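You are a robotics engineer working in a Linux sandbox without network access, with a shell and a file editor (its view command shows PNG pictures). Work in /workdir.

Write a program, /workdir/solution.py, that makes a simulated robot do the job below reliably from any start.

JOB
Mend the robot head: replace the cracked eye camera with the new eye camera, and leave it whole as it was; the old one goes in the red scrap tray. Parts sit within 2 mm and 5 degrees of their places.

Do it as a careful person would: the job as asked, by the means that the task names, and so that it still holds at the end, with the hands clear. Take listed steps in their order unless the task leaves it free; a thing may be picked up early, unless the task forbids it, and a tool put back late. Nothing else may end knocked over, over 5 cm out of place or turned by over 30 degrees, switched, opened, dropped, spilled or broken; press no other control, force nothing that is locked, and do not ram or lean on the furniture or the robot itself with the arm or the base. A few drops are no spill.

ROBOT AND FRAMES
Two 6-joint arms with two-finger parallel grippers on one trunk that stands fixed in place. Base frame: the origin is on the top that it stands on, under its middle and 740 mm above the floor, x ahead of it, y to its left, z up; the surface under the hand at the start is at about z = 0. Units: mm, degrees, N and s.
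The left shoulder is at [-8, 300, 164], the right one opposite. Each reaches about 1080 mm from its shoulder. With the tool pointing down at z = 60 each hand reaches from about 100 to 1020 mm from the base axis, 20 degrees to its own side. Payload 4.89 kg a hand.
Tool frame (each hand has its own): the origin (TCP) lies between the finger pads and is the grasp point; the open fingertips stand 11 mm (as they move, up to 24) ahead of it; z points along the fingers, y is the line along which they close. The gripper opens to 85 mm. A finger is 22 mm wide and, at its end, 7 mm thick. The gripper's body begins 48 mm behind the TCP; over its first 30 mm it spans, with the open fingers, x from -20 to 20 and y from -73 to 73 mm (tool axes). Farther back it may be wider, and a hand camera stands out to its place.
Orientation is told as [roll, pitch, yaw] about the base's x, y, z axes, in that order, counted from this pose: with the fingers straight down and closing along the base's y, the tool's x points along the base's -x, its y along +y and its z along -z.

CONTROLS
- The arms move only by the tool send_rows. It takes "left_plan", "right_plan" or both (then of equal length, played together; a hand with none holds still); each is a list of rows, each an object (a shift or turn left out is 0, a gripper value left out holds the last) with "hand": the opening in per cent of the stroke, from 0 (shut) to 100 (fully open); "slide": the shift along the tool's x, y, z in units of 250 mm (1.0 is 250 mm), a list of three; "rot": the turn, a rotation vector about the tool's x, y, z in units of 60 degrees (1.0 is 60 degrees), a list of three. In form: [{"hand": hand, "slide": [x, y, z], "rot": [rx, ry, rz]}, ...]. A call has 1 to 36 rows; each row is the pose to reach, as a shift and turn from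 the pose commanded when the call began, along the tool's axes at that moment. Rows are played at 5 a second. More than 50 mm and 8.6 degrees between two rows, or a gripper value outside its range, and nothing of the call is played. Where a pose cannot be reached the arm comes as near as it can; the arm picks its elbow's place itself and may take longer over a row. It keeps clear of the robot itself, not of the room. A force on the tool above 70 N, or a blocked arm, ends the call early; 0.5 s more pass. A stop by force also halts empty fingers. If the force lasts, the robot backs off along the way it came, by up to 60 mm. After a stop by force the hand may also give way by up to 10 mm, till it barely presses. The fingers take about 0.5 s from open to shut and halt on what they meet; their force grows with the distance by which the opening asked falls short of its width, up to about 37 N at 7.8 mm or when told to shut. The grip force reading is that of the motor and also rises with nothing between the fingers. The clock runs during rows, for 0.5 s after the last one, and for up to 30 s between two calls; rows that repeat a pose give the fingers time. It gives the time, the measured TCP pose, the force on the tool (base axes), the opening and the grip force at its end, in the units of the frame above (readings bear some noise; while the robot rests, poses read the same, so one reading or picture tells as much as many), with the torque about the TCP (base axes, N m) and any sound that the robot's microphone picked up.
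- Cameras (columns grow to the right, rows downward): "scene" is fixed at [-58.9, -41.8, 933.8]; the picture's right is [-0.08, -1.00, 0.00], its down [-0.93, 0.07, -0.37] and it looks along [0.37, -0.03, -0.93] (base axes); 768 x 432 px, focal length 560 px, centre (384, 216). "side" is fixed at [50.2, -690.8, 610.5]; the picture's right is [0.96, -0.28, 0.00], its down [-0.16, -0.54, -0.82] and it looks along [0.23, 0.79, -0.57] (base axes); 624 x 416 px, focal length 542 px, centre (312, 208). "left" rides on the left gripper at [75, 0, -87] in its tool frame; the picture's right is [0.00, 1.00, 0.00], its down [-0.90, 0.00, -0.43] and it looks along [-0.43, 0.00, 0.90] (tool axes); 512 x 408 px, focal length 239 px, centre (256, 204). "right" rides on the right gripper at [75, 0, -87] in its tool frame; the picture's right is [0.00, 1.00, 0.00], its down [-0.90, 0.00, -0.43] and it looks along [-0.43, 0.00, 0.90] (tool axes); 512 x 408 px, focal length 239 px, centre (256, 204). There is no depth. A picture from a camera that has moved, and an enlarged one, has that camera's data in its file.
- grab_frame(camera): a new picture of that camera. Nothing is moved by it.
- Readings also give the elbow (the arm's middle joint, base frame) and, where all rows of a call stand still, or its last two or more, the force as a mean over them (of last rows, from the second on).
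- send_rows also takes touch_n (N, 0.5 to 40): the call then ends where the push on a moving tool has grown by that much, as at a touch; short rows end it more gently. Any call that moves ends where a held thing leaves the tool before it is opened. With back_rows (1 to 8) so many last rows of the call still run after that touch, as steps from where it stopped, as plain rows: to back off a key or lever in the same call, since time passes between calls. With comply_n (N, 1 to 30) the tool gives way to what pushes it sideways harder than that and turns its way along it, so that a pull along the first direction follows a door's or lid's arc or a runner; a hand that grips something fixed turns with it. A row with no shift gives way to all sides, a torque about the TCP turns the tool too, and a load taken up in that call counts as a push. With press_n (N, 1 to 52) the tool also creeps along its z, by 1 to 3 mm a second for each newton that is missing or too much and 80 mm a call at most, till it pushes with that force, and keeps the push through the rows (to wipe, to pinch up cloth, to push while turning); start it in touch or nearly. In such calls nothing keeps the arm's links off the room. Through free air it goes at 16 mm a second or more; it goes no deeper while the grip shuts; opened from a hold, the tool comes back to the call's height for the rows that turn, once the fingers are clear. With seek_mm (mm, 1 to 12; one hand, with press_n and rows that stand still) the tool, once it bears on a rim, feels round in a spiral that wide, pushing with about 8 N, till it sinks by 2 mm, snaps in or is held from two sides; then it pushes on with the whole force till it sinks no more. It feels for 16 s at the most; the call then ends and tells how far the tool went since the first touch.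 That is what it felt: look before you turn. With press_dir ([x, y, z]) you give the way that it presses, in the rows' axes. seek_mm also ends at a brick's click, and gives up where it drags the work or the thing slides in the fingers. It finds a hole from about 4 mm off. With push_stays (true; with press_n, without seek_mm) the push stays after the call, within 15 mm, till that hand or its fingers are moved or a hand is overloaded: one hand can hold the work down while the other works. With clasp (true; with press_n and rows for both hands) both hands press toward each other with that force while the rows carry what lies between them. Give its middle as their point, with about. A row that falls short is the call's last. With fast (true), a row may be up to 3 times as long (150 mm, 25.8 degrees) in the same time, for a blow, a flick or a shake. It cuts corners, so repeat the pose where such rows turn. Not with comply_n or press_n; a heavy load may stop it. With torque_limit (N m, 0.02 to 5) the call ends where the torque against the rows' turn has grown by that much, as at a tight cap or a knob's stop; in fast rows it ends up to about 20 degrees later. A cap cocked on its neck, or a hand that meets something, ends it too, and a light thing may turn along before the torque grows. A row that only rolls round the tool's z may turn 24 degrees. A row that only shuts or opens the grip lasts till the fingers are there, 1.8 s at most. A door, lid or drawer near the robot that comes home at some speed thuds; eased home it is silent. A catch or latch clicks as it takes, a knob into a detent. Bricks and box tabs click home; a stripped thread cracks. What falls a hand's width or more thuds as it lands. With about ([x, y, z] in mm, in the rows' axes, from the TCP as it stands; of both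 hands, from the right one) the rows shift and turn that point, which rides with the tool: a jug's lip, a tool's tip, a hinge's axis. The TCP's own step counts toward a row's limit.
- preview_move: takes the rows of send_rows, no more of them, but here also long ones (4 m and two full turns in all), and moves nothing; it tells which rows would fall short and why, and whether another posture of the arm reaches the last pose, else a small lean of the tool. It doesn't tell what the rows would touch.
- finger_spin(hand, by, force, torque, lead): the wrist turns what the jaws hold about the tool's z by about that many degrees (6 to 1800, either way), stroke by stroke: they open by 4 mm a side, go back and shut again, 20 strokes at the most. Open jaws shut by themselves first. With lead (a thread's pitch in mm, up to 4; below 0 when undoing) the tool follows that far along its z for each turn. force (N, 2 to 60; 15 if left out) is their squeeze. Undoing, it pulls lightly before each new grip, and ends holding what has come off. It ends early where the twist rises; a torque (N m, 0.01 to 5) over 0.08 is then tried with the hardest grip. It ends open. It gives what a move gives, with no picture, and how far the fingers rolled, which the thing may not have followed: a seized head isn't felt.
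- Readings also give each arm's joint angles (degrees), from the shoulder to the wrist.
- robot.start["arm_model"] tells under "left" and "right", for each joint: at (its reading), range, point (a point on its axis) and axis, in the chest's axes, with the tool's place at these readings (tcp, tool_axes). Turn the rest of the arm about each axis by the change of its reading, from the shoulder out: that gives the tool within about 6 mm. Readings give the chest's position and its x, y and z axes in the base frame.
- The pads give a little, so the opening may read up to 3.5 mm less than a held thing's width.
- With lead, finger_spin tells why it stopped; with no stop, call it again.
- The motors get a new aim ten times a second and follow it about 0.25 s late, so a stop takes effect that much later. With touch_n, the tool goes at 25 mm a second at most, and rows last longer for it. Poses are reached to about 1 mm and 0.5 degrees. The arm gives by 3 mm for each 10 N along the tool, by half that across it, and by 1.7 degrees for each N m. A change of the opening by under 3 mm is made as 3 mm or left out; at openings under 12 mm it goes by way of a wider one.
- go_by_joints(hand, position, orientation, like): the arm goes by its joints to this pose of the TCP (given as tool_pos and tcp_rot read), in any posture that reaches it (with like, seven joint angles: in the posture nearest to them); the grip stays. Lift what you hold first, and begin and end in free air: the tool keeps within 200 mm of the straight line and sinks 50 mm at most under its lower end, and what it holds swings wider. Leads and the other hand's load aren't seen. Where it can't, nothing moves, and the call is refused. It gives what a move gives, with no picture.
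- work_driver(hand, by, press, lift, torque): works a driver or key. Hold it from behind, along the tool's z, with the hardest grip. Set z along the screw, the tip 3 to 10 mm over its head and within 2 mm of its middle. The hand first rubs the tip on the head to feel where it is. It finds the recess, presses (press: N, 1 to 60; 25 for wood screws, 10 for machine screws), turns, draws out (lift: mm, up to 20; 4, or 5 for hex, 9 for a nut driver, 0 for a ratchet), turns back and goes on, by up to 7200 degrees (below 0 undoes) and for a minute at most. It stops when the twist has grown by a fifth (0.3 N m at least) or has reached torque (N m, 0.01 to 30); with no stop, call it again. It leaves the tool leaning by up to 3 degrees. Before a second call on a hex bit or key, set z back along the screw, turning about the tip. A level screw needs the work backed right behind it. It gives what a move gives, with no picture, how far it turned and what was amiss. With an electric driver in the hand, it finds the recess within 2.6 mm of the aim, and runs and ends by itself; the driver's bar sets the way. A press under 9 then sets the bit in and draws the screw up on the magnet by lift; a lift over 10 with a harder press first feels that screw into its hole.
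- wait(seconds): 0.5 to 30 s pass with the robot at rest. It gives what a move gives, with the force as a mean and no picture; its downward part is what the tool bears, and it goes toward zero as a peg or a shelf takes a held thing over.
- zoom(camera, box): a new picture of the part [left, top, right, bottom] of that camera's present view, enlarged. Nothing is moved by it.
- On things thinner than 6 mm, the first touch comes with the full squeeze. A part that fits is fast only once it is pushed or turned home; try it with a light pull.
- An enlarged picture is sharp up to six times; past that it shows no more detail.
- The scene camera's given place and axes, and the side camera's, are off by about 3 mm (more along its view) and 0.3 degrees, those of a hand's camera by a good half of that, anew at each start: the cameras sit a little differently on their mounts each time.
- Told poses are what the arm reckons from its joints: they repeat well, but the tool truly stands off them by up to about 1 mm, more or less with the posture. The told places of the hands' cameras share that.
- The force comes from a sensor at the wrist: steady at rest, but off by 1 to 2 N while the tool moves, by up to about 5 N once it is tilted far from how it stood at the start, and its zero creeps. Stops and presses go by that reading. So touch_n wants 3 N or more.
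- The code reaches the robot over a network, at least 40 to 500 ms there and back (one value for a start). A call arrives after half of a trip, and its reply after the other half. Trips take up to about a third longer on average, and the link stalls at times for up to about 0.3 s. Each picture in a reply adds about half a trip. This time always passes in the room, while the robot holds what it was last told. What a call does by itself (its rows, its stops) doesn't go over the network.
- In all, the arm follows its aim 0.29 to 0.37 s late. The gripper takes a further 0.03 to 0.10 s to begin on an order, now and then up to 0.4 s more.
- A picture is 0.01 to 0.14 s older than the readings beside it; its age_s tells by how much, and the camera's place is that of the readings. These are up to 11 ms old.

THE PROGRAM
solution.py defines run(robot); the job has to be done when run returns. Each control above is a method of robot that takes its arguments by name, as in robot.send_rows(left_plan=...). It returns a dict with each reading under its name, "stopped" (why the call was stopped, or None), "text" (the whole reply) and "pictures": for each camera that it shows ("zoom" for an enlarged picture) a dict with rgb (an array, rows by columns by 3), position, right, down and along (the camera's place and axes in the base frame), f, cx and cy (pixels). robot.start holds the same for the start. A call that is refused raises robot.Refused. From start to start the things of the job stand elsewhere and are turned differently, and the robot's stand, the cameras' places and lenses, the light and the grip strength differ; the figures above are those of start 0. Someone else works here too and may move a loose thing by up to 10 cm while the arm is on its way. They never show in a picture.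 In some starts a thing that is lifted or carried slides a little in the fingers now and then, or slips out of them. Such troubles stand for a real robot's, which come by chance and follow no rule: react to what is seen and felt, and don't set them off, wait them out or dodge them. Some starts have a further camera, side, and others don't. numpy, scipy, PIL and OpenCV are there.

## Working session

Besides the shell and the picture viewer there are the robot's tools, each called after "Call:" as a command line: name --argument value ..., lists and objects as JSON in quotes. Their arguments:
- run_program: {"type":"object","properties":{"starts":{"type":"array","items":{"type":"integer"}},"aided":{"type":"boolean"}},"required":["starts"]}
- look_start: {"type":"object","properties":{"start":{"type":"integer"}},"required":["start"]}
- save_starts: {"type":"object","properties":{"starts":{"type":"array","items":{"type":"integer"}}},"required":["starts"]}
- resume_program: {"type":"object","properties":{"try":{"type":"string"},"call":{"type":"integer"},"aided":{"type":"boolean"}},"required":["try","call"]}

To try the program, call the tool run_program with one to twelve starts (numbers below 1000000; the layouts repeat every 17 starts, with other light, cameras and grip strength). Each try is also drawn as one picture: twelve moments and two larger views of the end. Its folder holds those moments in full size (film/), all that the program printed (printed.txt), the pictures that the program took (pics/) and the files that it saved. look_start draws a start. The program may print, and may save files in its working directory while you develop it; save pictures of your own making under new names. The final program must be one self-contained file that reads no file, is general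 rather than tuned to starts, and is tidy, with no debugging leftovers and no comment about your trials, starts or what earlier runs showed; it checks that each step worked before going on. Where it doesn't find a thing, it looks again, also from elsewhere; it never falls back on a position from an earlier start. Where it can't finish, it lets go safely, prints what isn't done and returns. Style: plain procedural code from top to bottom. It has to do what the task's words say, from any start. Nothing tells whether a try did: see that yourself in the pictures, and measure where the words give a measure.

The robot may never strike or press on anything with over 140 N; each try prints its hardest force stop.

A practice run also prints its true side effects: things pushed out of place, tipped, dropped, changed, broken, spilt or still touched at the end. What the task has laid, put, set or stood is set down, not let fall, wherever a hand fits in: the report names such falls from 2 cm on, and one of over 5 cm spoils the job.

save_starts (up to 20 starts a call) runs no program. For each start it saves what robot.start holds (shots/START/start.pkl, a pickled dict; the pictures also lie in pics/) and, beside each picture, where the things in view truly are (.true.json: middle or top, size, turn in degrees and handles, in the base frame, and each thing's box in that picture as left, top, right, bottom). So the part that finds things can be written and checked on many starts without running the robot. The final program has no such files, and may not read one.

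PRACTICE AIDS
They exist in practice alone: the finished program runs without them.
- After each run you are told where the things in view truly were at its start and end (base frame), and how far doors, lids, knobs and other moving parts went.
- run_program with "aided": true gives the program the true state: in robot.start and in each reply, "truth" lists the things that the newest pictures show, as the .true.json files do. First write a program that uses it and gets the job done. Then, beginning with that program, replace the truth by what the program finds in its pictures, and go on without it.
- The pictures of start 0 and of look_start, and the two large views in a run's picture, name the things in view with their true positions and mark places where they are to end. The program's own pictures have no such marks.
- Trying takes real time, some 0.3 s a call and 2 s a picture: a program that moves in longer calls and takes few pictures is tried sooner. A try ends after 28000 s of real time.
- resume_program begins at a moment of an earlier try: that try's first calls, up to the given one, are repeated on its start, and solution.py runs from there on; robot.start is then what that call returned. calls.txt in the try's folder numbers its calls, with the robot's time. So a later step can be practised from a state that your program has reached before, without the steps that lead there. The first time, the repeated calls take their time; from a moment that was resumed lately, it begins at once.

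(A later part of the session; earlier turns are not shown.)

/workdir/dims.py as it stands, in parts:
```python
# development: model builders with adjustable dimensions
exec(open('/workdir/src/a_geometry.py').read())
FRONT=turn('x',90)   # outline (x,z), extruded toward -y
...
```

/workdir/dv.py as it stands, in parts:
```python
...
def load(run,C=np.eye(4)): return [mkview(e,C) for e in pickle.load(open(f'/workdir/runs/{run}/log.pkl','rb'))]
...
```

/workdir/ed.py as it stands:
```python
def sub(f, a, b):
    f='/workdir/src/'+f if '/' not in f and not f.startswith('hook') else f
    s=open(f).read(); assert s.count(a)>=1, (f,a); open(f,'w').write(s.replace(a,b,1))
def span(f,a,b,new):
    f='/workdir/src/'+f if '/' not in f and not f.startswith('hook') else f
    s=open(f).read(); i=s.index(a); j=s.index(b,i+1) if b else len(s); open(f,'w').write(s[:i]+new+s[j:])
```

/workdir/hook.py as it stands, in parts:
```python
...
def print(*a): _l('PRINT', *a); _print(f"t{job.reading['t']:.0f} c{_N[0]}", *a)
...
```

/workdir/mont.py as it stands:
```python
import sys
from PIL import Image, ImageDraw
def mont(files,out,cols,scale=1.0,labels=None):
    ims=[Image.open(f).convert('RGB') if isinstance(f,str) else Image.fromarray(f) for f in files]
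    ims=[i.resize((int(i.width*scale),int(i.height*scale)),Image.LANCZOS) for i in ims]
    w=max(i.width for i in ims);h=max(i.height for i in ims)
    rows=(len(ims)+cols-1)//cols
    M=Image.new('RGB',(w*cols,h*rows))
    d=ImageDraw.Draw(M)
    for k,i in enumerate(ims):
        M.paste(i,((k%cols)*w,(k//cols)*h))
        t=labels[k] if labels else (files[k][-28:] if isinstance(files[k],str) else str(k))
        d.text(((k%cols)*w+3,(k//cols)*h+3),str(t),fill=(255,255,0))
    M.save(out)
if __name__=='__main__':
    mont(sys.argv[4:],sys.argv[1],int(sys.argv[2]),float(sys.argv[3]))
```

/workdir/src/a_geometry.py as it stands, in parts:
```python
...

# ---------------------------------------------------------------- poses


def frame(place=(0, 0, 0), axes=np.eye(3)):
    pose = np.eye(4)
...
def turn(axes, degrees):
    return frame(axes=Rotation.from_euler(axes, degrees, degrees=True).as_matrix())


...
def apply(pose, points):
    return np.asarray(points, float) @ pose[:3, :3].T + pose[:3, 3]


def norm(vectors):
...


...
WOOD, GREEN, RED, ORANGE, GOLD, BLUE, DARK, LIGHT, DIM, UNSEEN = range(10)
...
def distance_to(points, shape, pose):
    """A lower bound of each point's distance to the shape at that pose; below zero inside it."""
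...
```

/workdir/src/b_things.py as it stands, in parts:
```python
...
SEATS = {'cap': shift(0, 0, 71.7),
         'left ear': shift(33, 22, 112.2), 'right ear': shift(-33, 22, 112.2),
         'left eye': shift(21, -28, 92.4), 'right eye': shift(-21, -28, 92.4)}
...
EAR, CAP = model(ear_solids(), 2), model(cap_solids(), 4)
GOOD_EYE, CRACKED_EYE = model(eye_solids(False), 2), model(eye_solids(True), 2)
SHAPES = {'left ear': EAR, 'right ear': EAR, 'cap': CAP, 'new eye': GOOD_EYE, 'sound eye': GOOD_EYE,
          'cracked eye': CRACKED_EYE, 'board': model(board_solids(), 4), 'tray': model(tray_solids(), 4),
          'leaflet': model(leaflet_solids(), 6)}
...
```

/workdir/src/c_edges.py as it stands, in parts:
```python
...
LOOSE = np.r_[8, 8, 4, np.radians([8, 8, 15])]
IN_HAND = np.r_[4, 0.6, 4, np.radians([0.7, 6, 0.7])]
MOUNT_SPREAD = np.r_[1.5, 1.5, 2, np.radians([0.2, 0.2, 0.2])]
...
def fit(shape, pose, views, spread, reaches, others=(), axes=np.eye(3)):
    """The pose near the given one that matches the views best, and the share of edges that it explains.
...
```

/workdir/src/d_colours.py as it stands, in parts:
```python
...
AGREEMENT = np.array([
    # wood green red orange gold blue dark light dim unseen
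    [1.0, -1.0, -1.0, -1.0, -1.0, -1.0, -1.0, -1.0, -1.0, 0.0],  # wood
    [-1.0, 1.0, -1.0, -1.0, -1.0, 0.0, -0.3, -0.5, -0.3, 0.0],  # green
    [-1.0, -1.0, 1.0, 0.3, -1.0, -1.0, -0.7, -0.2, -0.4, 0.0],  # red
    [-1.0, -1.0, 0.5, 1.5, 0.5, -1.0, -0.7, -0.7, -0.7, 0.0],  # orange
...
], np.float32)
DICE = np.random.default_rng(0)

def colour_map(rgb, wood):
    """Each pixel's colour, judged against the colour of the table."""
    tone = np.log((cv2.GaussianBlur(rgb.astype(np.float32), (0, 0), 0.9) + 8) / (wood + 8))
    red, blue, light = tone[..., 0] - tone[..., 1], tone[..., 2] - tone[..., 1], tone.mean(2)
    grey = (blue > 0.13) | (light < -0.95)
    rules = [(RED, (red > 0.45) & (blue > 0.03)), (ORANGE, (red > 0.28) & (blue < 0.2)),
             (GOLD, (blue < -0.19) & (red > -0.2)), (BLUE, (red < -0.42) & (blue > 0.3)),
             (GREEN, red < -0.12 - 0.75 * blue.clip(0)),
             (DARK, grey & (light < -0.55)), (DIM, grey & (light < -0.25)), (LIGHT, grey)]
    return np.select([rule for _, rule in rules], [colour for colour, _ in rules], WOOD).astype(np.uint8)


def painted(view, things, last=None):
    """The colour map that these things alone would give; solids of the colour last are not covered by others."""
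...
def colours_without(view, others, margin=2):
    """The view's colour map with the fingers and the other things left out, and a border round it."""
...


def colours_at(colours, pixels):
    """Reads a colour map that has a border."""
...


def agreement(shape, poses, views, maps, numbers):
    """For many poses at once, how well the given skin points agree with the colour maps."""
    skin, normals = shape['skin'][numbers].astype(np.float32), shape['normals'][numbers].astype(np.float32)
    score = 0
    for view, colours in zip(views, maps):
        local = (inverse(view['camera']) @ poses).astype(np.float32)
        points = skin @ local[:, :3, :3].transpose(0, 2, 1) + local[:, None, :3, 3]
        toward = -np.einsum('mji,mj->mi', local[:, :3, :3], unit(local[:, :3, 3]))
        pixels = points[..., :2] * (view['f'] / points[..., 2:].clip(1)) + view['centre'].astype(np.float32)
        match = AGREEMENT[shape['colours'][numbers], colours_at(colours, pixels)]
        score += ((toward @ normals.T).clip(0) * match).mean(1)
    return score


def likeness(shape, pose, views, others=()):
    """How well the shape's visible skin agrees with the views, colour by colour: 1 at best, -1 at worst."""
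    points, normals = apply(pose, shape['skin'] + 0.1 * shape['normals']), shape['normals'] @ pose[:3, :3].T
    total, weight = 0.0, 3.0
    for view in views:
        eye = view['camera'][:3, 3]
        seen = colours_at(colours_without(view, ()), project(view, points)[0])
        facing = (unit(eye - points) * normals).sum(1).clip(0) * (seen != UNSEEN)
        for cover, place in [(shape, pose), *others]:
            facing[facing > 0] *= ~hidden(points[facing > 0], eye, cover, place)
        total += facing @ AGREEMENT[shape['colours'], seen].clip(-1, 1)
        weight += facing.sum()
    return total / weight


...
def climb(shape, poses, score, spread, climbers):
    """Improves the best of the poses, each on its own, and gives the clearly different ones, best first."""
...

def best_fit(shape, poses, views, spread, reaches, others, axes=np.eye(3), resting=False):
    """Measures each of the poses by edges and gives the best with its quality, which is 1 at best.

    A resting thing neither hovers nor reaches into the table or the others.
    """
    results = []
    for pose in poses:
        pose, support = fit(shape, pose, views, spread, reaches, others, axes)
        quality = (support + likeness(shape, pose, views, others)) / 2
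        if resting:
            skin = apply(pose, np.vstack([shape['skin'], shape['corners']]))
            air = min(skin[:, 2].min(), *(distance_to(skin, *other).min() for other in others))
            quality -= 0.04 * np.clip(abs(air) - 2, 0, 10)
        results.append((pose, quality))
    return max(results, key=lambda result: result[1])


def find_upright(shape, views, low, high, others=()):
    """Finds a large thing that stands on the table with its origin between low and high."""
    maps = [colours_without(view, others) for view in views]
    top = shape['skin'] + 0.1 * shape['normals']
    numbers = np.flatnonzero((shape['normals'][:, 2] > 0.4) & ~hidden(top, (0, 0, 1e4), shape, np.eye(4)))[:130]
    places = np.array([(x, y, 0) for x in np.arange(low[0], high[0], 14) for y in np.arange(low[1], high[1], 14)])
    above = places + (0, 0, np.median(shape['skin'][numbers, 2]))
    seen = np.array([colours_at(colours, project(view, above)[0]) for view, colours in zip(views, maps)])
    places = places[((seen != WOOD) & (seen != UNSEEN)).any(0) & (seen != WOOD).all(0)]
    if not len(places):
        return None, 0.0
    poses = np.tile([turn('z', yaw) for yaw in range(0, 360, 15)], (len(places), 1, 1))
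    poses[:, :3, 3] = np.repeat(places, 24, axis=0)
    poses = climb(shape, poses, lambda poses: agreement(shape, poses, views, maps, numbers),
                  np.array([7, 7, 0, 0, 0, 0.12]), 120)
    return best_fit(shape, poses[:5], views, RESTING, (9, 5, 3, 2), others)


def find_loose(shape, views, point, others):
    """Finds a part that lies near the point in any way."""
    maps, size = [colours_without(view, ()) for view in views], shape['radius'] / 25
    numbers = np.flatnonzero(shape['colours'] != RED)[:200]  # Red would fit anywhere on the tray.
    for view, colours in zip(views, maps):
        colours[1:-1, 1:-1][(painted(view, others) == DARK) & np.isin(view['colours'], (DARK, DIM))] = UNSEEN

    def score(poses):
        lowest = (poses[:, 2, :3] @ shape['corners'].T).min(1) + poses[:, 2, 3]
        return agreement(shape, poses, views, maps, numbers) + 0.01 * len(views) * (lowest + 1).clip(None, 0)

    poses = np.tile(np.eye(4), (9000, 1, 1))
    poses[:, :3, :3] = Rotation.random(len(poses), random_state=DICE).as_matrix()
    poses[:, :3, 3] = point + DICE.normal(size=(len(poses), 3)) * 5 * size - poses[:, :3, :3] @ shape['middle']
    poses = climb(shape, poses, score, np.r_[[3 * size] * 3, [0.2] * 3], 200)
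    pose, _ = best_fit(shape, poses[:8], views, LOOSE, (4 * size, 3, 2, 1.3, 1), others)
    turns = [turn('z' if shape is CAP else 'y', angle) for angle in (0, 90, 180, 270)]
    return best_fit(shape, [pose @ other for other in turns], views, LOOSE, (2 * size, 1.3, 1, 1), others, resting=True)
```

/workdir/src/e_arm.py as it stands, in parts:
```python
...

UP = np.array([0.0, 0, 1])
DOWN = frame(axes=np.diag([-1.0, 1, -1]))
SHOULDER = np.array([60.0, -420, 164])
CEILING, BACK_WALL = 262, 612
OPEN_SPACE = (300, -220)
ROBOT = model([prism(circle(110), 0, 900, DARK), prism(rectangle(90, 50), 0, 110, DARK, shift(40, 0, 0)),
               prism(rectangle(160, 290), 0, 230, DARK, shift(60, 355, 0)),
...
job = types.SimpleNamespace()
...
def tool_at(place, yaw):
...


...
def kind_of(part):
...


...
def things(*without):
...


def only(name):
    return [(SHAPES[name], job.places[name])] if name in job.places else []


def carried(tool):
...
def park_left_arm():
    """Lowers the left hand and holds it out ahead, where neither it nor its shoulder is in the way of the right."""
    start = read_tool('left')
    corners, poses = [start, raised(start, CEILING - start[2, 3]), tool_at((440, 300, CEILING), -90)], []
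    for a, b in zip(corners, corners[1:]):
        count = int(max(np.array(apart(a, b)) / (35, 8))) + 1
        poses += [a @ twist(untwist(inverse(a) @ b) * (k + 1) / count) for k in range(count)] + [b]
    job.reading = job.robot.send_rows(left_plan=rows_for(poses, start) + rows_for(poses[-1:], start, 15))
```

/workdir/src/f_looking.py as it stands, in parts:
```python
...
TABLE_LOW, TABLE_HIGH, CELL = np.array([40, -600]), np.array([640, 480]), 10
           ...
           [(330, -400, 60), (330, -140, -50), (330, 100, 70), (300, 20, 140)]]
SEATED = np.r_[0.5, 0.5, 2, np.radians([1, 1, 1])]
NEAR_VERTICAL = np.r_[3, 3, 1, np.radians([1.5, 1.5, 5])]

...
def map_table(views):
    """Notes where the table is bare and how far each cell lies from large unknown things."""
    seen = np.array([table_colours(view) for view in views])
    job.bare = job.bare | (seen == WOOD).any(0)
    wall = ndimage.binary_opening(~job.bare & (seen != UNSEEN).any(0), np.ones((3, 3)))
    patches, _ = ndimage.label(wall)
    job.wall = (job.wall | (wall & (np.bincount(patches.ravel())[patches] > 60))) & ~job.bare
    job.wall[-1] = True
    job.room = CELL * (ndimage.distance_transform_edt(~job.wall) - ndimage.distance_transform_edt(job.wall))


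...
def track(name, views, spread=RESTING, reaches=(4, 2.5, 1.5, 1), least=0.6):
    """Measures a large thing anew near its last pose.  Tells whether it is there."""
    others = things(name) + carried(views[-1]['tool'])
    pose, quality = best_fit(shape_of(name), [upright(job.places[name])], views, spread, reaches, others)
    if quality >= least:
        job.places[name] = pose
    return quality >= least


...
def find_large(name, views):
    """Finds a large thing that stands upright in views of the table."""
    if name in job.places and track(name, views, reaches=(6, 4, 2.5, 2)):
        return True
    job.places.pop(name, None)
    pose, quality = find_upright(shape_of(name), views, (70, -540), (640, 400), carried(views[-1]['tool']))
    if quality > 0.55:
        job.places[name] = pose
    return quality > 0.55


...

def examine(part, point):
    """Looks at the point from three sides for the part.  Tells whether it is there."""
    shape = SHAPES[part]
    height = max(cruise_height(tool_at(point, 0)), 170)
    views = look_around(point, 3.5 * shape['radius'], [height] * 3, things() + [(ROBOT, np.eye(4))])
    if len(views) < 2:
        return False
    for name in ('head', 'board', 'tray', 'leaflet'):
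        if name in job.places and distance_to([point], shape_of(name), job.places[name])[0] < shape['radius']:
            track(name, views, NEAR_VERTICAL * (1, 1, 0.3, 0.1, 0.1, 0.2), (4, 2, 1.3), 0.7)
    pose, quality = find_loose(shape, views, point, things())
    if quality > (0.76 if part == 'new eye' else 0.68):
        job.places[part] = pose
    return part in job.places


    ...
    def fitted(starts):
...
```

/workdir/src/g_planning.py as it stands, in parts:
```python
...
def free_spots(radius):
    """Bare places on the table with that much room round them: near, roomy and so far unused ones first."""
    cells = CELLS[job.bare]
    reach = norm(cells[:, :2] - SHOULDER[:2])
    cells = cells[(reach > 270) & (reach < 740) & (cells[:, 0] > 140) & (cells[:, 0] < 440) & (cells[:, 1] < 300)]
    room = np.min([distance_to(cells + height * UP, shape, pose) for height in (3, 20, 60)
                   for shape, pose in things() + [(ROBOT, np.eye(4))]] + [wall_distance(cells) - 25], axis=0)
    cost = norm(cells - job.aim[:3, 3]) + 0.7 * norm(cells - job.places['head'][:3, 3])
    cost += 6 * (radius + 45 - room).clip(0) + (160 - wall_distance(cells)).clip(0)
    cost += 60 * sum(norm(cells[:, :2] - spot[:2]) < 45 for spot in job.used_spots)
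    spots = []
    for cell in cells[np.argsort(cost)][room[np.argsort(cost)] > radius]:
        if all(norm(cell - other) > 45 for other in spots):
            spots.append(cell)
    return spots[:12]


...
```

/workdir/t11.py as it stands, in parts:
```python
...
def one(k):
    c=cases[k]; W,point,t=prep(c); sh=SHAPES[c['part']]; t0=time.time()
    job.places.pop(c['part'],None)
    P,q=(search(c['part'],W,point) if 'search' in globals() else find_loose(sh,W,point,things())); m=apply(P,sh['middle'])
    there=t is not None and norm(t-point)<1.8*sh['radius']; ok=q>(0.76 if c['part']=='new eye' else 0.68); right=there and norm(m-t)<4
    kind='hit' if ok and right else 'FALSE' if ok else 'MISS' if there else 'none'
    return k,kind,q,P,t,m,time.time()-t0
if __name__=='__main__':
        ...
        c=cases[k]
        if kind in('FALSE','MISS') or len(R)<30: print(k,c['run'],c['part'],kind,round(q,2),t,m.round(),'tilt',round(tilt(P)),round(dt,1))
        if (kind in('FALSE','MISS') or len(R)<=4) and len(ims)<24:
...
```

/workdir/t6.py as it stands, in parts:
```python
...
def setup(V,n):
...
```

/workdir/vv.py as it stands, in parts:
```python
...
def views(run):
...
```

View /workdir/m1.png

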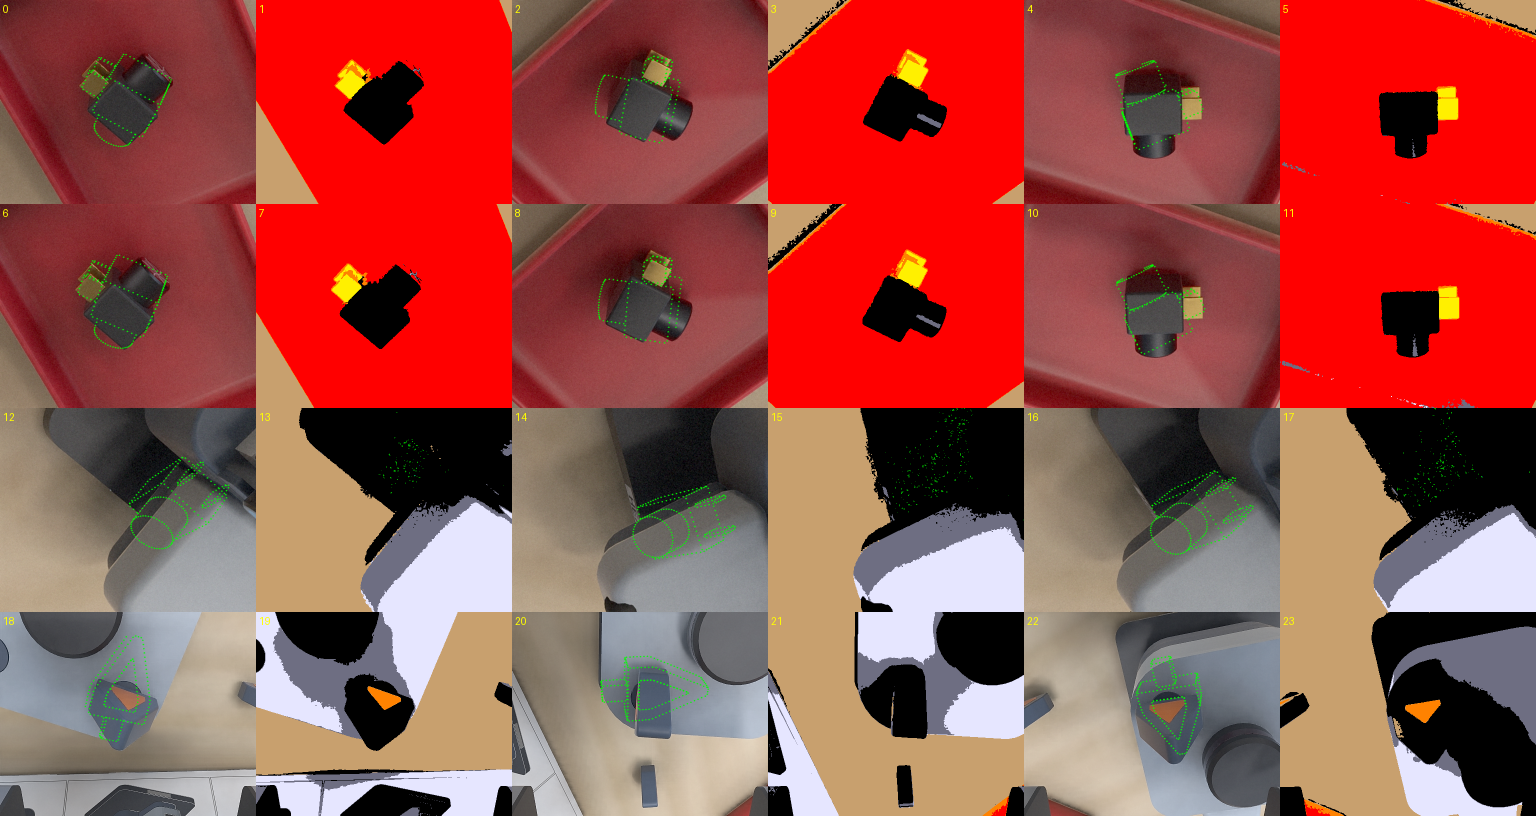

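```bash
cd /workdir && cp -r src src_018 && cat > e1.py <<'EOF'
from ed import *
sub('d_colours.py',"DICE = np.random.default_rng(0)","""# How much better a shape's colour (rows) accounts for a pixel than the colour that was expected there does;
# the column is 10 times the expected colour plus the colour seen.
GAIN = (AGREEMENT[:, None] - AGREEMENT[None]).reshape(len(AGREEMENT), -1) / 2
DICE = np.random.default_rng(0)""")
sub('d_colours.py','''"""For many poses at once, how well the given skin points agree with the colour maps."""''','''"""For many poses at once, how much of the colour maps the given skin points account for."""''')
sub('d_colours.py',"match = AGREEMENT[shape['colours'][numbers], colours_at(colours, pixels)]","match = GAIN[shape['colours'][numbers], colours_at(colours, pixels)]")
span('d_colours.py',"def find_loose(",None,'''def find_loose(shape, views, point, others, seats):
    """Finds a part that lies near the point in any way, or has fallen into one of the seats."""
    maps = [colours_without(view, ()) + 10 * np.pad(painted(view, others), 1) for view in views]
    numbers, size = np.arange(200), shape['radius'] / 25

    def score(poses):
        lowest = (poses[:, 2, :3] @ shape['corners'].T).min(1) + poses[:, 2, 3]
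        return agreement(shape, poses, views, maps, numbers) / len(views) + 0.01 * (lowest + 1).clip(None, 0)

    found = []
    for spread in (5 * size, 2 * size):
        poses = np.tile(np.eye(4), (7000, 1, 1))
        poses[:, :3, :3] = Rotation.random(len(poses), random_state=DICE).as_matrix()
        poses[:, :3, 3] = point + DICE.normal(size=(len(poses), 3)) * spread - poses[:, :3, :3] @ shape['middle']
        best = climb(shape, poses, score, np.r_[[3 * size] * 3, [0.2] * 3], 160)
        found, point = found + best[:5], apply(best[0], shape['middle'])
    pose, _ = best_fit(shape, found, views, LOOSE, (4 * size, 3, 2, 1.3, 1), others)
    turns = [turn('z' if shape is CAP else 'y', angle) for angle in (0, 90, 180, 270)]
    results = [best_fit(shape, [pose @ other for other in turns], views, LOOSE, (2 * size, 1.3, 1, 1), others, resting=True)]
    results += [best_fit(shape, [seat], views, SEATED, (3, 2, 1.3, 1), others) for seat in seats]
    pose, quality = max(results, key=lambda result: result[1])
    job.gain = score(pose[None])[0]
    return pose, quality
''')
sub('c_edges.py',"IN_HAND =","SEATED = np.r_[0.5, 0.5, 2, np.radians([1, 1, 1])]\nIN_HAND =")
sub('f_looking.py',"SEATED = np.r_[0.5, 0.5, 2, np.radians([1, 1, 1])]\n","")
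sub('f_looking.py',"    pose, quality = find_loose(shape, views, point, things())\n","    pose, quality = find_loose(shape, views, point, things(), free_seats(part, point))\n")
sub('f_looking.py',"def examine(",'''def free_seats(part, point):
    """The poses that the part would have in those empty seats of its kind that lie near the point."""
    seats = [job.places['head'] @ pose for seat, pose in SEATS.items()
             if kind_of(seat) == kind_of(part) and seat not in job.fitted.values()]
    return [seat for seat in seats if norm(apply(seat, SHAPES[part]['middle']) - point) < 1.3 * SHAPES[part]['radius']]


def examine(''')
EOF
python3 e1.py && sed -i "s/find_loose(sh,W,point,things()))/find_loose(sh,W,point,things(),free_seats(c['part'],point)))/; s/return k,kind,q,P,t,m,time.time()-t0/return k,kind,q,P,t,m,getattr(job,'gain',0)/; s/round(dt,1))/'gain',round(float(dt),3))/" t11.py && cat >> t11.py <<'EOF'
    print('gain hits',np.round(sorted(r[-1] for r in R if r[1]=='hit')[:12],3),'none',np.round(sorted(r[-1] for r in R if r[1]=='none')[-12:],3))
EOF
export OMP_NUM_THREADS=1 OPENBLAS_NUM_THREADS=1; time python3 t11.py all
```

```text
multiprocessing.pool.RemoteTraceback: 
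"""
Traceback (most recent call last):
  File "/workdir/t11.py", line 7, in one
    P,q=(search(c['part'],W,point) if 'search' in globals() else find_loose(sh,W,point,things(),free_seats(c['part'],point))); m=apply(P,sh['middle'])
                                                                 ~~~~~~~~~~^^^^^^^^^^^^^^^^^^^^^^^^^^^^^^^^^^^^^^^^^^^^^^^^^
  File "/workdir/src/d_colours.py", line 175, in find_loose
    job.gain = score(pose[None])[0]
    ^^^
NameError: name 'job' is not defined
"""

The above exception was the direct cause of the following exception:

Traceback (most recent call last):
  File "/workdir/t11.py", line 13, in <module>
    with mp.Pool(2) as p: R=p.map(one,ks,1)
                            ~~~~~^^^^^^^^^^
NameError: name 'job' is not defined

real	4m57.722s
user	9m28.849s
sys	0m12.920s
```

```bash
cd /workdir && cat > e1.py <<'EOF'
from ed import *
sub('d_colours.py',"def agreement(shape, poses, views, maps, numbers):","def agreement(shape, poses, views, maps, numbers, table=AGREEMENT):")
sub('d_colours.py','''"""For many poses at once, how much of the colour maps the given skin points account for."""''','''"""For many poses at once, how well the given skin points agree with the colour maps."""''')
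sub('d_colours.py',"match = GAIN[","match = table[")
sub('d_colours.py',"views, maps, numbers) / len(views)","views, maps, numbers, GAIN) / len(views)")
sub('d_colours.py',"    job.gain = score(pose[None])[0]\n","    DBG[0] = score(pose[None])[0]\n")
sub('d_colours.py',"DICE =","DBG = [0]\nDICE =")
EOF
python3 e1.py; sed -i "s/getattr(job,'gain',0)/DBG[0]/" t11.py; export OMP_NUM_THREADS=1 OPENBLAS_NUM_THREADS=1; time python3 t11.py all
```

```text
0 015_start0 new eye MISS 0.46 [ 221. -233.   14.] [ 227. -233.    8.] tilt 79 gain 0.136
9 015_start0 new eye MISS 0.71 [ 386. -153.   12.] [ 386. -153.   10.] tilt 29 gain 0.134
10 015_start0 new eye MISS 0.59 [ 385. -153.   12.] [ 382. -152.   15.] tilt 162 gain 0.177
11 015_start0 new eye MISS 0.55 [ 385. -153.   12.] [ 382. -152.   14.] tilt 164 gain 0.172
15 015_start0 new eye MISS 0.56 [ 385. -153.   12.] [ 382. -152.   14.] tilt 162 gain 0.17
17 015_start0 new eye MISS 0.58 [ 386. -153.   12.] [ 383. -152.   15.] tilt 166 gain 0.176
18 015_start0 new eye MISS 0.7 [ 380. -152.   12.] [ 380. -152.   10.] tilt 27 gain 0.129
21 015_start0 new eye MISS 0.59 [ 382. -152.   12.] [ 378. -151.   15.] tilt 160 gain 0.177
25 015_start0 new eye MISS 0.59 [ 379. -152.   12.] [ 379. -152.    8.] tilt 25 gain 0.111
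26 015_start0 new eye MISS 0.69 [ 385. -153.   12.] [ 385. -153.   10.] tilt 26 gain 0.125
27 015_start0 new eye MISS 0.56 [ 385. -153.   12.] [ 383. -148.   11.] tilt 87 gain 0.145
41 016_start0 new eye MISS 0.43 [ 221. -233.   14.] [ 225. -232.    8.] tilt 77 gain 0.143
83 016_start11 cracked eye MISS 0.29 [250. 156.  16.] [256. 158.  14.] tilt 99 gain -0.035
129 016_start4 new eye MISS 0.11 [390. -22.  15.] [390. -22.  27.] tilt 90 gain 0.189
151 017_start0 new eye MISS 0.49 [ 221. -233.   14.] [ 226. -234.   10.] tilt 75 gain 0.145
165 018_start10 cracked eye MISS 0.66 [185. 141.  16.] [190. 146.  15.] tilt 84 gain 0.163
167 018_start10 cracked eye MISS 0.64 [185. 141.  16.] [190. 145.  16.] tilt 85 gain 0.141
169 018_start10 cracked eye MISS 0.67 [185. 141.  16.] [193. 145.  13.] tilt 90 gain 0.147
170 018_start10 cracked eye FALSE 0.94 [185. 141.  16.] [275. -67.  32.] tilt 145 gain 0.029
Counter({'hit': 113, 'none': 83, 'MISS': 18, 'FALSE': 1}) mean time 0.09154479782277267
[0.76 0.76 0.77 0.78 0.78 0.78 0.79 0.79 0.79 0.79 0.79 0.79] [0.34 0.34 0.36 0.37 0.37 0.44 0.44 0.45 0.47 0.48 0.56 0.65]
gain hits [0.04 0.04 0.04 0.04 0.04 0.04 0.04 0.04 0.05 0.05 0.05 0.05] none [0.12 0.15 0.16 0.17 0.2  0.2  0.2  0.21 0.21 0.22 0.22 0.24]
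real	5m5.795s
user	9m44.306s
sys	0m13.642s
```

View /workdir/m1.png

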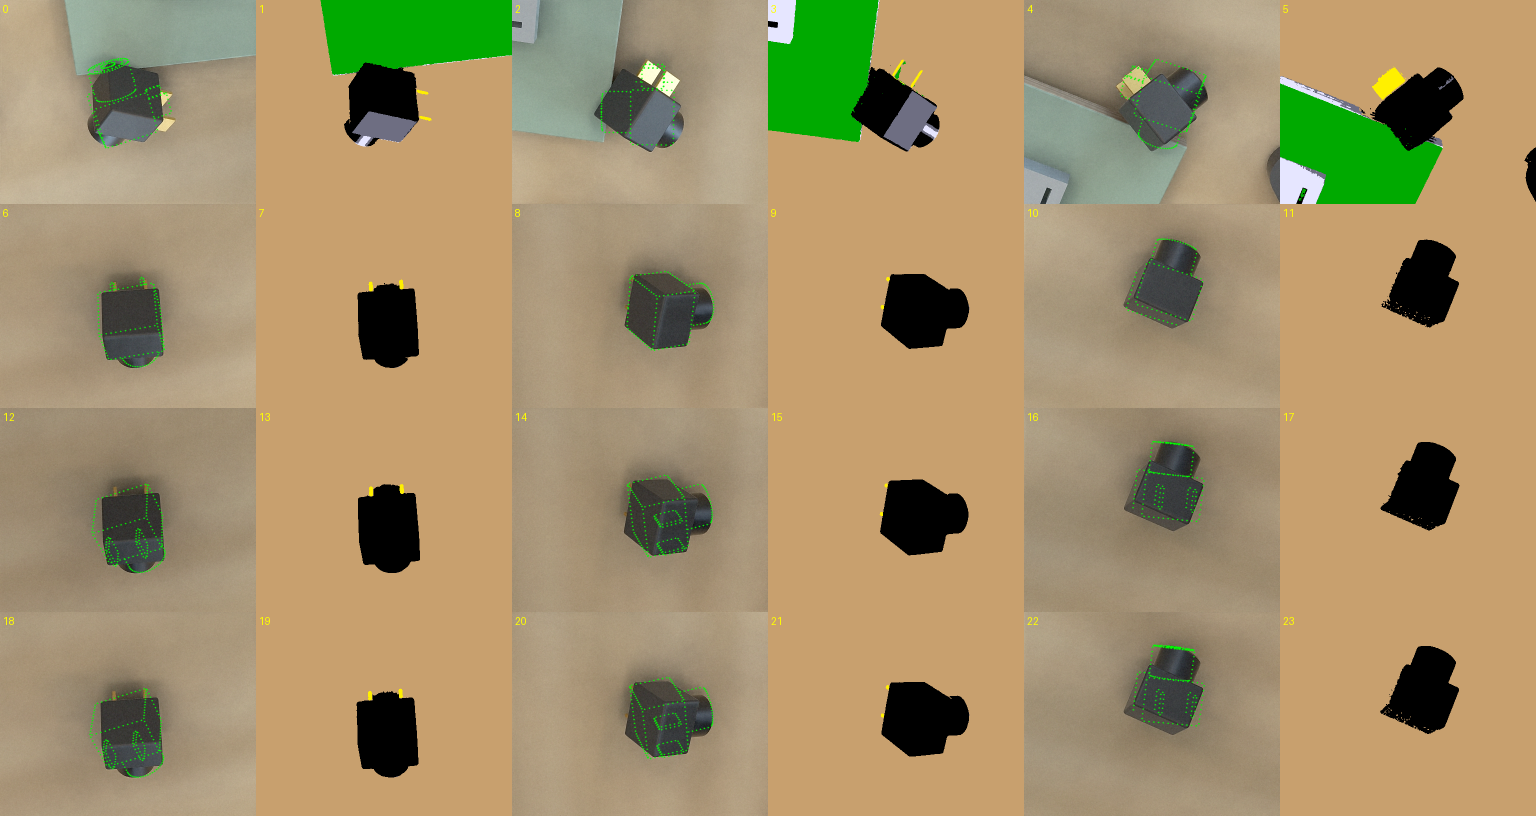

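```bash
cd /workdir && cat > e1.py <<'EOF'
from ed import *
span('d_colours.py',"# How much better a shape's colour","DBG =","""# The same where a known thing lies behind: the column is 10 times that thing's colour plus the picture's.
# A colour that the known thing accounts for never speaks for the shape.
GAIN = np.where(AGREEMENT[None] > 0.5, -1.0 * (AGREEMENT[:, None] < 0), AGREEMENT[:, None]).reshape(8, -1)
""")
span('d_colours.py',"def find_loose(",None,'''def stable_attitudes(shape):
    """The clearly different ways in which the shape can lie on a level surface."""
    planes, centre = ConvexHull(shape['corners']).equations, shape['skin'].mean(0)
    feet = centre - (planes @ np.r_[centre, 1])[:, None] * planes[:, :3]
    overhang, normals = (feet @ planes[:, :3].T + planes[:, 3]).max(1), []
    for number in np.argsort(overhang):
        if overhang[number] < 0.3 and all(planes[number, :3] @ other < 0.93 for other in normals):
            normals.append(planes[number, :3])
    return [Rotation.align_vectors([(0, 0, -1)], [normal])[0] for normal in normals]


def find_loose(shape, views, point, others, seats):
    """Finds a part that lies or leans near the point in any way, or has fallen into one of the seats."""
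    maps = [colours_without(view, ()) + 10 * np.pad(painted(view, others), 1) for view in views]
    numbers, size = np.arange(200), shape['radius'] / 25

    def score(poses):
        lowest = (poses[:, 2, :3] @ shape['corners'].T).min(1) + poses[:, 2, 3]
        return agreement(shape, poses, views, maps, numbers, GAIN) / len(views) + 0.01 * (lowest + 1).clip(None, 0)

    def search(rotations, middle, spread, turning, climbers):
        poses = np.tile(np.eye(4), (len(rotations), 1, 1))
        poses[:, :3, :3] = rotations.as_matrix()
        poses[:, :3, 3] = middle + DICE.normal(size=(len(poses), 3)) * spread - poses[:, :3, :3] @ shape['middle']
        return climb(shape, poses, score, np.r_[[3 * size] * 3, turning], climbers)

    found = search(Rotation.random(9000, random_state=DICE), point, 5 * size, (0.2, 0.2, 0.2), 200)[:8]
    middle, yaws = apply(found[0], shape['middle']), Rotation.from_rotvec(np.outer(np.arange(400), (0, 0, 1)))
    for attitude in stable_attitudes(shape):
        found += search(yaws * attitude, middle, 3 * size, (0, 0, 0.2), 24)[:2]
    pose, _ = best_fit(shape, found, views, LOOSE, (4 * size, 3, 2, 1.3, 1), others, resting=True)
    turns = [pose @ turn('z' if shape is CAP else 'y', angle) for angle in (0, 90, 180, 270)]
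    results = [best_fit(shape, turns, views, LOOSE, (2 * size, 1.3, 1, 1), others, resting=True)]
    results += [best_fit(shape, [seat], views, SEATED, (3, 2, 1.3, 1), others) for seat in seats]
    pose, quality = max(results, key=lambda result: result[1])
    DBG[0] = score(pose[None])[0]
    return pose, quality
''')
EOF
python3 e1.py; export OMP_NUM_THREADS=1 OPENBLAS_NUM_THREADS=1; python3 -c "
from dv import *
for s in (GOOD_EYE,EAR,CAP): print([np.round(a.inv().apply((0,0,-1)),2).tolist() for a in stable_attitudes(s)], s['skin'].mean(0))
import pickle
C=pickle.load(open('cases.pkl','rb')); print(np.max([c['views'][0]['wood'] for c in C],0),np.min([c['views'][0]['wood'] for c in C],0))
"; time python3 t11.py all
```

```text
[[-0.0, -1.0, -0.03], [0.0, -0.55, -0.84], [0.59, -0.53, -0.61], [0.52, -0.52, 0.68], [0.0, 0.0, 1.0], [0.0, 1.0, -0.0], [-1.0, 0.0, -0.0], [1.0, 0.0, -0.0], [-0.59, -0.53, -0.61], [-0.52, -0.52, 0.68], [0.0, 0.0, -1.0]] [-0.37 -4.45 -2.81]
[[-0.92, 0.0, 0.4], [0.92, 0.0, 0.4], [0.0, 0.0, -1.0], [-0.0, -1.0, 0.0], [-0.0, 1.0, -0.0], [0.0, 0.0, 1.0]] [ 0.19 -0.08 14.47]
[[-0.79, -0.61, 0.0], [0.0, -1.0, -0.04], [0.0, 0.0, 1.0], [1.0, 0.0, -0.0], [0.0, 1.0, -0.0], [0.0, -0.78, 0.63], [0.0, 0.44, 0.9], [0.0, 0.0, -1.0], [-1.0, 0.0, -0.0], [0.79, 0.61, -0.0], [0.79, -0.61, -0.0], [-0.79, 0.61, -0.0]] [-0.72 -4.5  27.05]
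[191. 166. 133.] [133. 110.  82.]
Still running in the background as job /tmp/bash_jobs.1000/ed4ef56e1024 (pid 4552).
```

```bash
cat /tmp/bash_jobs.1000/ed4ef56e1024/stdout | tail -n +5; cat /tmp/bash_jobs.1000/ed4ef56e1024/stderr
```

```text
41 016_start0 new eye FALSE 0.8 [ 221. -233.   14.] [ 226. -230.   12.] tilt 35 gain 0.139
50 016_start0 cracked eye FALSE 0.71 [278. 146.  16.] [ 153. -645.   14.] tilt 72 gain 0.068
170 018_start10 cracked eye FALSE 0.88 [185. 141.  16.] [272. -78.  26.] tilt 117 gain -0.056
Counter({'hit': 130, 'none': 82, 'FALSE': 3}) mean time 0.08925224445530253
[0.76 0.78 0.78 0.78 0.78 0.79 0.79 0.79 0.79 0.79 0.79 0.79] [0.5  0.54 0.56 0.56 0.58 0.59 0.59 0.6  0.61 0.63 0.63 0.66]
gain hits [0.03 0.03 0.03 0.03 0.04 0.04 0.04 0.04 0.04 0.05 0.05 0.05] none [0.1  0.1  0.11 0.12 0.13 0.16 0.16 0.16 0.17 0.17 0.17 0.17]

real	9m38.316s
user	18m46.507s
sys	0m12.218s
```

View /workdir/m1.png

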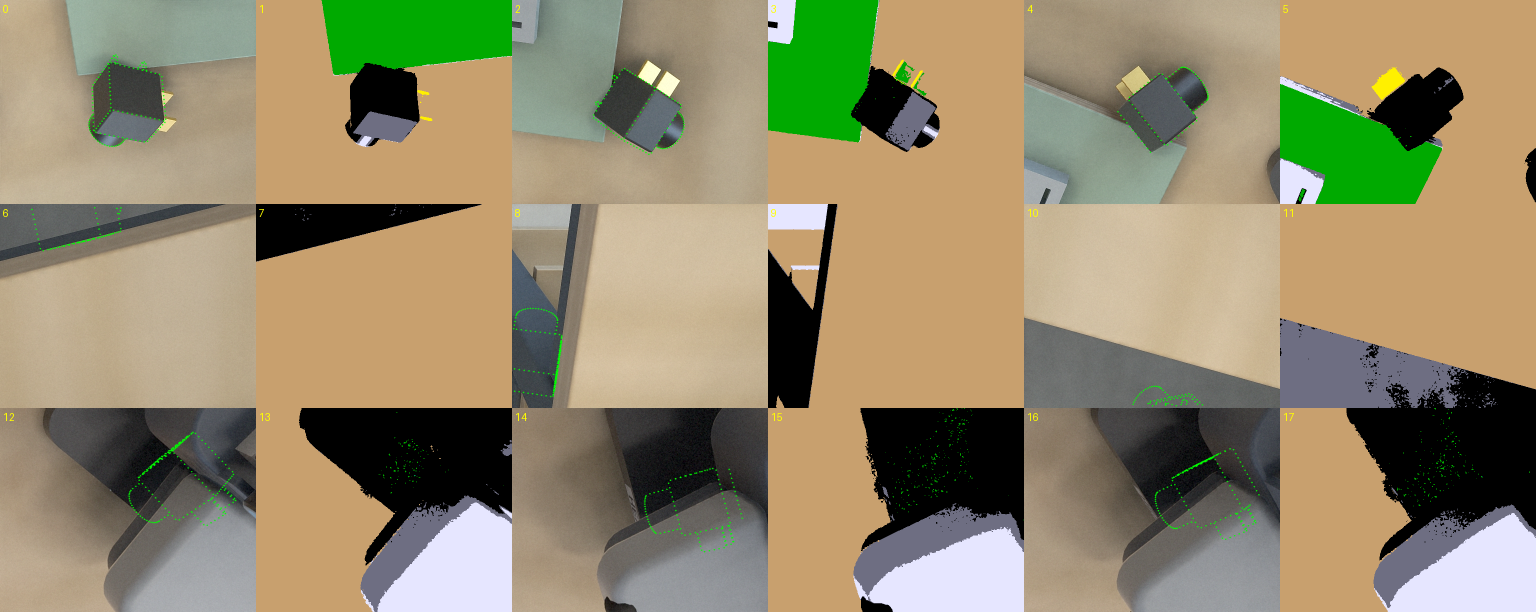

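```bash
cd /workdir && cat > e1.py <<'EOF'
from ed import *
sub('d_colours.py',"(GOLD, (blue < -0.19) & (red > -0.2)), (BLUE, (red < -0.42) & (blue > 0.3)),\n             (GREEN,","(GOLD, (blue < -0.19) & (red > -0.2) | (light > 0.33) & (red < -0.08) & ~grey),\n             (BLUE, (red < -0.42) & (blue > 0.3)), (GREEN,")
sub('d_colours.py','''def likeness(shape, pose, views, others=()):
    """How well the shape's visible skin agrees with the views, colour by colour: 1 at best, -1 at worst."""''','''def likeness(shape, pose, views, others=(), shown=0.0):
    """How well the shape's visible skin agrees with the views, colour by colour: 1 at best, -1 at worst.

    It counts for less where not even the share shown of the shape is in sight.
    """''')
sub('d_colours.py',"    return total / weight\n","    return total / max(weight, shown * len(views) * len(points) / 4)\n")
span('d_colours.py',"def best_fit(","def find_upright",'''def best_fit(shape, poses, views, spread, reaches, others, axes=np.eye(3), shown=0.0):
    """Measures each of the poses by edges and gives the best with its quality, which is 1 at best."""
    results = [fit(shape, pose, views, spread, reaches, others, axes) for pose in poses]
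    results = [(pose, (support + likeness(shape, pose, views, others, shown)) / 2) for pose, support in results]
    return max(results, key=lambda result: result[1])


def unrest(shape, pose, others):
    """By how much the shape hovers over the table and the others, or reaches into them."""
    skin = apply(pose, np.vstack([shape['skin'], shape['corners']]))
    return abs(min(skin[:, 2].min(), *(distance_to(skin, *other).min() for other in others)))


''')
span('d_colours.py',"    found = search(Rotation.random",None,'''    def measured(poses, reaches):
        results = [best_fit(shape, [pose], views, LOOSE, reaches, others, shown=0.35) for pose in poses]
        results = [(pose, quality - 0.04 * np.clip(unrest(shape, pose, others) - 2, 0, 10)) for pose, quality in results]
        return max(results, key=lambda result: result[1] + 1.5 * score(result[0][None])[0])

    leaning = search(Rotation.random(9000, random_state=DICE), point, 5 * size, (0.2, 0.2, 0.2), 200)[:7]
    middle, yaws = apply(leaning[0], shape['middle']), Rotation.from_rotvec(np.outer(np.arange(400), UP))
    lying = np.array([pose for attitude in stable_attitudes(shape)
                      for pose in search(yaws * attitude, middle, 3 * size, (0, 0, 0.2), 24)[:2]])
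    pose, _ = measured(leaning + list(lying[np.argsort(-score(lying))[:9]]), (4 * size, 3, 2, 1.3, 1))
    turns = [pose @ turn('z' if shape is CAP else 'y', angle) for angle in (0, 90, 180, 270)]
    results = [best_fit(shape, [seat], views, SEATED, (3, 2, 1.3, 1), others) for seat in seats]
    return max(results + [measured(turns, (2 * size, 1.3, 1, 1))], key=lambda result: result[1])
''')
sub('d_colours.py',"DBG = [0]\n","")
sub('d_colours.py',"[(0, 0, -1)]","[-UP]")
sub('e_arm.py',"UP = np.array([0.0, 0, 1])\n","")
sub('a_geometry.py',"# ---------------------------------------------------------------- poses\n","# ---------------------------------------------------------------- poses\n\nUP = np.array([0.0, 0, 1])\n")
# survey and recovery
sub('e_arm.py',"def only(name):",'''def lost(part):
    return part not in job.fitted and part not in job.places and part != job.held


def only(name):''')
sub('f_looking.py',"    others = things(name) + carried(views[-1]['tool'])\n","""    others = things(name) + carried(views[-1]['tool'])
    if name == 'head' and lost('cap'):
        others.append((CAP, job.places['head'] @ SEATS['cap']))  # It may have fallen back onto the head.
""")
sub('f_looking.py',"    job.places.pop(name, None)\n    pose, quality = find_upright","    if name not in ('head', 'tray'):\n        job.places.pop(name, None)\n    pose, quality = find_upright")
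sub('f_looking.py','''"""Notes where the table is bare and how far each cell lies from large unknown things."""''','''"""Notes where the table is bare, and how far each cell lies from unknown things, small ones and large ones."""''')
sub('f_looking.py',"    wall = ndimage.binary_opening(","    job.elbow_room = CELL * ndimage.distance_transform_edt(np.isin(seen, (WOOD, UNSEEN)).all(0))\n    wall = ndimage.binary_opening(")
sub('g_planning.py',"    cells = cells[(reach > 270) & (reach < 740) & (cells[:, 0] > 140) & (cells[:, 0] < 440) & (cells[:, 1] < 300)]\n",
"""    handy = (reach > 270) & (reach < 740) & (cells[:, 0] > 140) & (cells[:, 0] < 440) & (cells[:, 1] < 300)
    cells, elbow_room = cells[handy], job.elbow_room[job.bare][handy]
""")
sub('g_planning.py',"    cost += 60 * sum(","    cost += 10 * (radius - elbow_room).clip(0) + 4 * (240 - norm(cells[:, :2] - LEFT_PARK[:2])).clip(0)\n    cost += 60 * sum(")
sub('e_arm.py',"OPEN_SPACE = (300, -220)\n","OPEN_SPACE, LEFT_PARK = (300, -220), (440, 300, CEILING)\n")
sub('e_arm.py',"tool_at((440, 300, CEILING), -90)","tool_at(LEFT_PARK, -90)")
EOF
python3 e1.py; sed -i "s/,m,DBG\[0\]/,m,time.time()-t0/; /gain hits/d; s/'gain',round/'t',round/" t11.py; export OMP_NUM_THREADS=1 OPENBLAS_NUM_THREADS=1; time python3 t11.py 0,9,10,41,50,83,129,151,163,165,167,170,173,175,203,205,209,42,61,108
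cat > t12.py <<'EOF'
# likeness of parked parts in recovery surveys, and the elbow room map
from t6 import *
import re
ims=[]
for run in sys.argv[1:]:
    V=views(run); L=open(f'/workdir/runs/{run}/log.txt').read().splitlines(); k=0
    for i,l in enumerate(L):
        if '> survey' in l and k<4:
            m=next((re.search(r'fit head views \[(.*)\] q',x) for x in L[i:] if 'fit head views' in x),None)
            if not m: continue
            ns=[int(x) for x in m.group(1).split(',')]
            if ns[-1]+1>=len(V): continue
            setup(V,ns[-1]+1); W=[V[n] for n in ns]; k+=1
            T=V[ns[-1]+1]['truth']+sum((v['truth'] for v in W),[])
            out=[]
            for p,P in job.places.items():
                if kind_of(p) in('eye','ear','cap'):
                    m=apply(P,SHAPES[p]['middle']); d=min(norm(np.array(t['centre'])-m) for t in T if 'centre' in t)
                    out.append(f"{p} {likeness(SHAPES[p],P,W,things(p)+carried(W[-1]['tool'])):.2f} d{d:.0f}")
            print(run,ns,job.held,out)
            if 'head' in job.places:
                map_table(W); ims.append(cv2.resize(np.dstack([(job.elbow_room*2).clip(0,255).astype(np.uint8),(job.bare*90).astype(np.uint8),(job.elbow_room==0).astype(np.uint8)*255])[::-1,::-1].copy(),None,fx=2.3,fy=2.3,interpolation=0))
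mont(ims,'m2.png',6)
EOF
python3 t12.py 018_start3 018_start6 018_start10 018_start12 018_start15 017_start0
```

```text
0 015_start0 new eye hit 0.89 [ 221. -233.   14.] [ 221. -233.   13.] tilt 73 t 4.255
9 015_start0 new eye hit 0.92 [ 386. -153.   12.] [ 386. -153.   12.] tilt 32 t 4.36
10 015_start0 new eye hit 0.92 [ 385. -153.   12.] [ 385. -153.   12.] tilt 33 t 4.252
41 016_start0 new eye hit 0.89 [ 221. -233.   14.] [ 221. -233.   14.] tilt 73 t 3.952
50 016_start0 cracked eye none 0.6 [278. 146.  16.] [ 152. -640.   16.] tilt 141 t 4.293
83 016_start11 cracked eye hit 0.8 [250. 156.  16.] [251. 155.  16.] tilt 32 t 4.607
129 016_start4 new eye hit 0.89 [390. -22.  15.] [390. -22.  15.] tilt 91 t 4.058
151 017_start0 new eye hit 0.89 [ 221. -233.   14.] [ 221. -233.   14.] tilt 73 t 3.686
163 018_start10 cracked eye hit 0.83 [185. 141.  16.] [184. 142.  16.] tilt 90 t 3.736
165 018_start10 cracked eye hit 0.84 [185. 141.  16.] [184. 142.  16.] tilt 90 t 3.962
167 018_start10 cracked eye hit 0.83 [185. 141.  16.] [184. 142.  16.] tilt 90 t 4.125
170 018_start10 cracked eye FALSE 0.74 [185. 141.  16.] [274. -73.  25.] tilt 176 t 4.097
173 018_start11 right ear hit 0.9 [368. -63. 128.] [369. -63. 128.] tilt 0 t 4.126
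175 018_start11 right ear hit 0.88 [368. -63. 128.] [369. -63. 128.] tilt 0 t 4.228
203 018_start15 left ear hit 0.87 [ 202. -170.  128.] [ 202. -170.  128.] tilt 0 t 4.159
205 018_start15 left ear hit 0.89 [ 202. -170.  128.] [ 203. -170.  128.] tilt 0 t 4.07
209 018_start15 left ear hit 0.88 [ 202. -170.  128.] [ 202. -170.  128.] tilt 0 t 3.73
42 016_start0 cracked eye hit 0.81 [278. 146.  16.] [278. 147.  16.] tilt 31 t 4.106
61 016_start10 cracked eye hit 0.79 [171. 129.  16.] [170. 130.  16.] tilt 31 t 4.324
108 016_start3 cracked eye hit 0.83 [237. 126.  16.] [237. 126.  16.] tilt 34 t 4.377
Counter({'hit': 18, 'none': 1, 'FALSE': 1}) mean time 4.12524106502533
[0.79 0.8  0.81 0.83 0.83 0.83 0.84 0.87 0.88 0.88 0.89 0.89] [0.6]
018_start3 [0, 1, 2] None []
018_start3 [38, 39, 40] None ['new eye 0.55 d1', 'left ear 0.50 d1', 'right ear 0.66 d2']
018_start3 [45, 46, 47] None ['new eye 0.49 d1', 'left ear 0.47 d1', 'right ear 0.62 d2']
018_start3 [52, 53, 54] None ['new eye 0.53 d1', 'left ear 0.49 d1', 'right ear 0.68 d2']
018_start6 [0, 1, 2] None []
018_start6 [38, 39, 40] None ['new eye 0.56 d1', 'left ear 0.46 d1', 'right ear 0.66 d1', 'cap 0.71 d1']
018_start6 [46, 47, 48] None ['new eye 0.58 d1', 'left ear 0.46 d1', 'right ear 0.69 d1', 'cap 0.73 d1']
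018_start10 [0, 1, 2] None []
018_start10 [23, 24, 25] None ['new eye 0.46 d1']
018_start10 [32, 33, 34] None ['new eye 0.44 d1', 'left ear 0.35 d1']
018_start10 [49, 50, 51] None ['new eye 0.45 d1', 'left ear 0.40 d1', 'right ear 0.56 d1', 'cap 0.44 d1']
018_start12 [0, 1, 2] None []
018_start12 [35, 36, 37] None ['new eye -0.98 d92', 'left ear 0.22 d14', 'right ear 0.51 d1', 'cap 0.82 d1']
018_start12 [40, 41, 42] None ['new eye -0.98 d92', 'left ear 0.25 d18', 'right ear 0.56 d1', 'cap 0.78 d1']
018_start12 [47, 48, 49] cap ['new eye -0.67 d92', 'left ear -0.19 d20', 'right ear 0.40 d1']
018_start15 [0, 1, 2] None []
018_start15 [18, 19, 20] None ['new eye 0.45 d1']
018_start15 [28, 29, 30] None ['new eye 0.46 d1']
018_start15 [38, 39, 40] None ['new eye 0.47 d1']
017_start0 [0, 1, 2] None []
017_start0 [17, 18, 19] None []
017_start0 [30, 31, 32] None []
real	0m46.292s
user	1m22.429s
sys	0m3.988s
```

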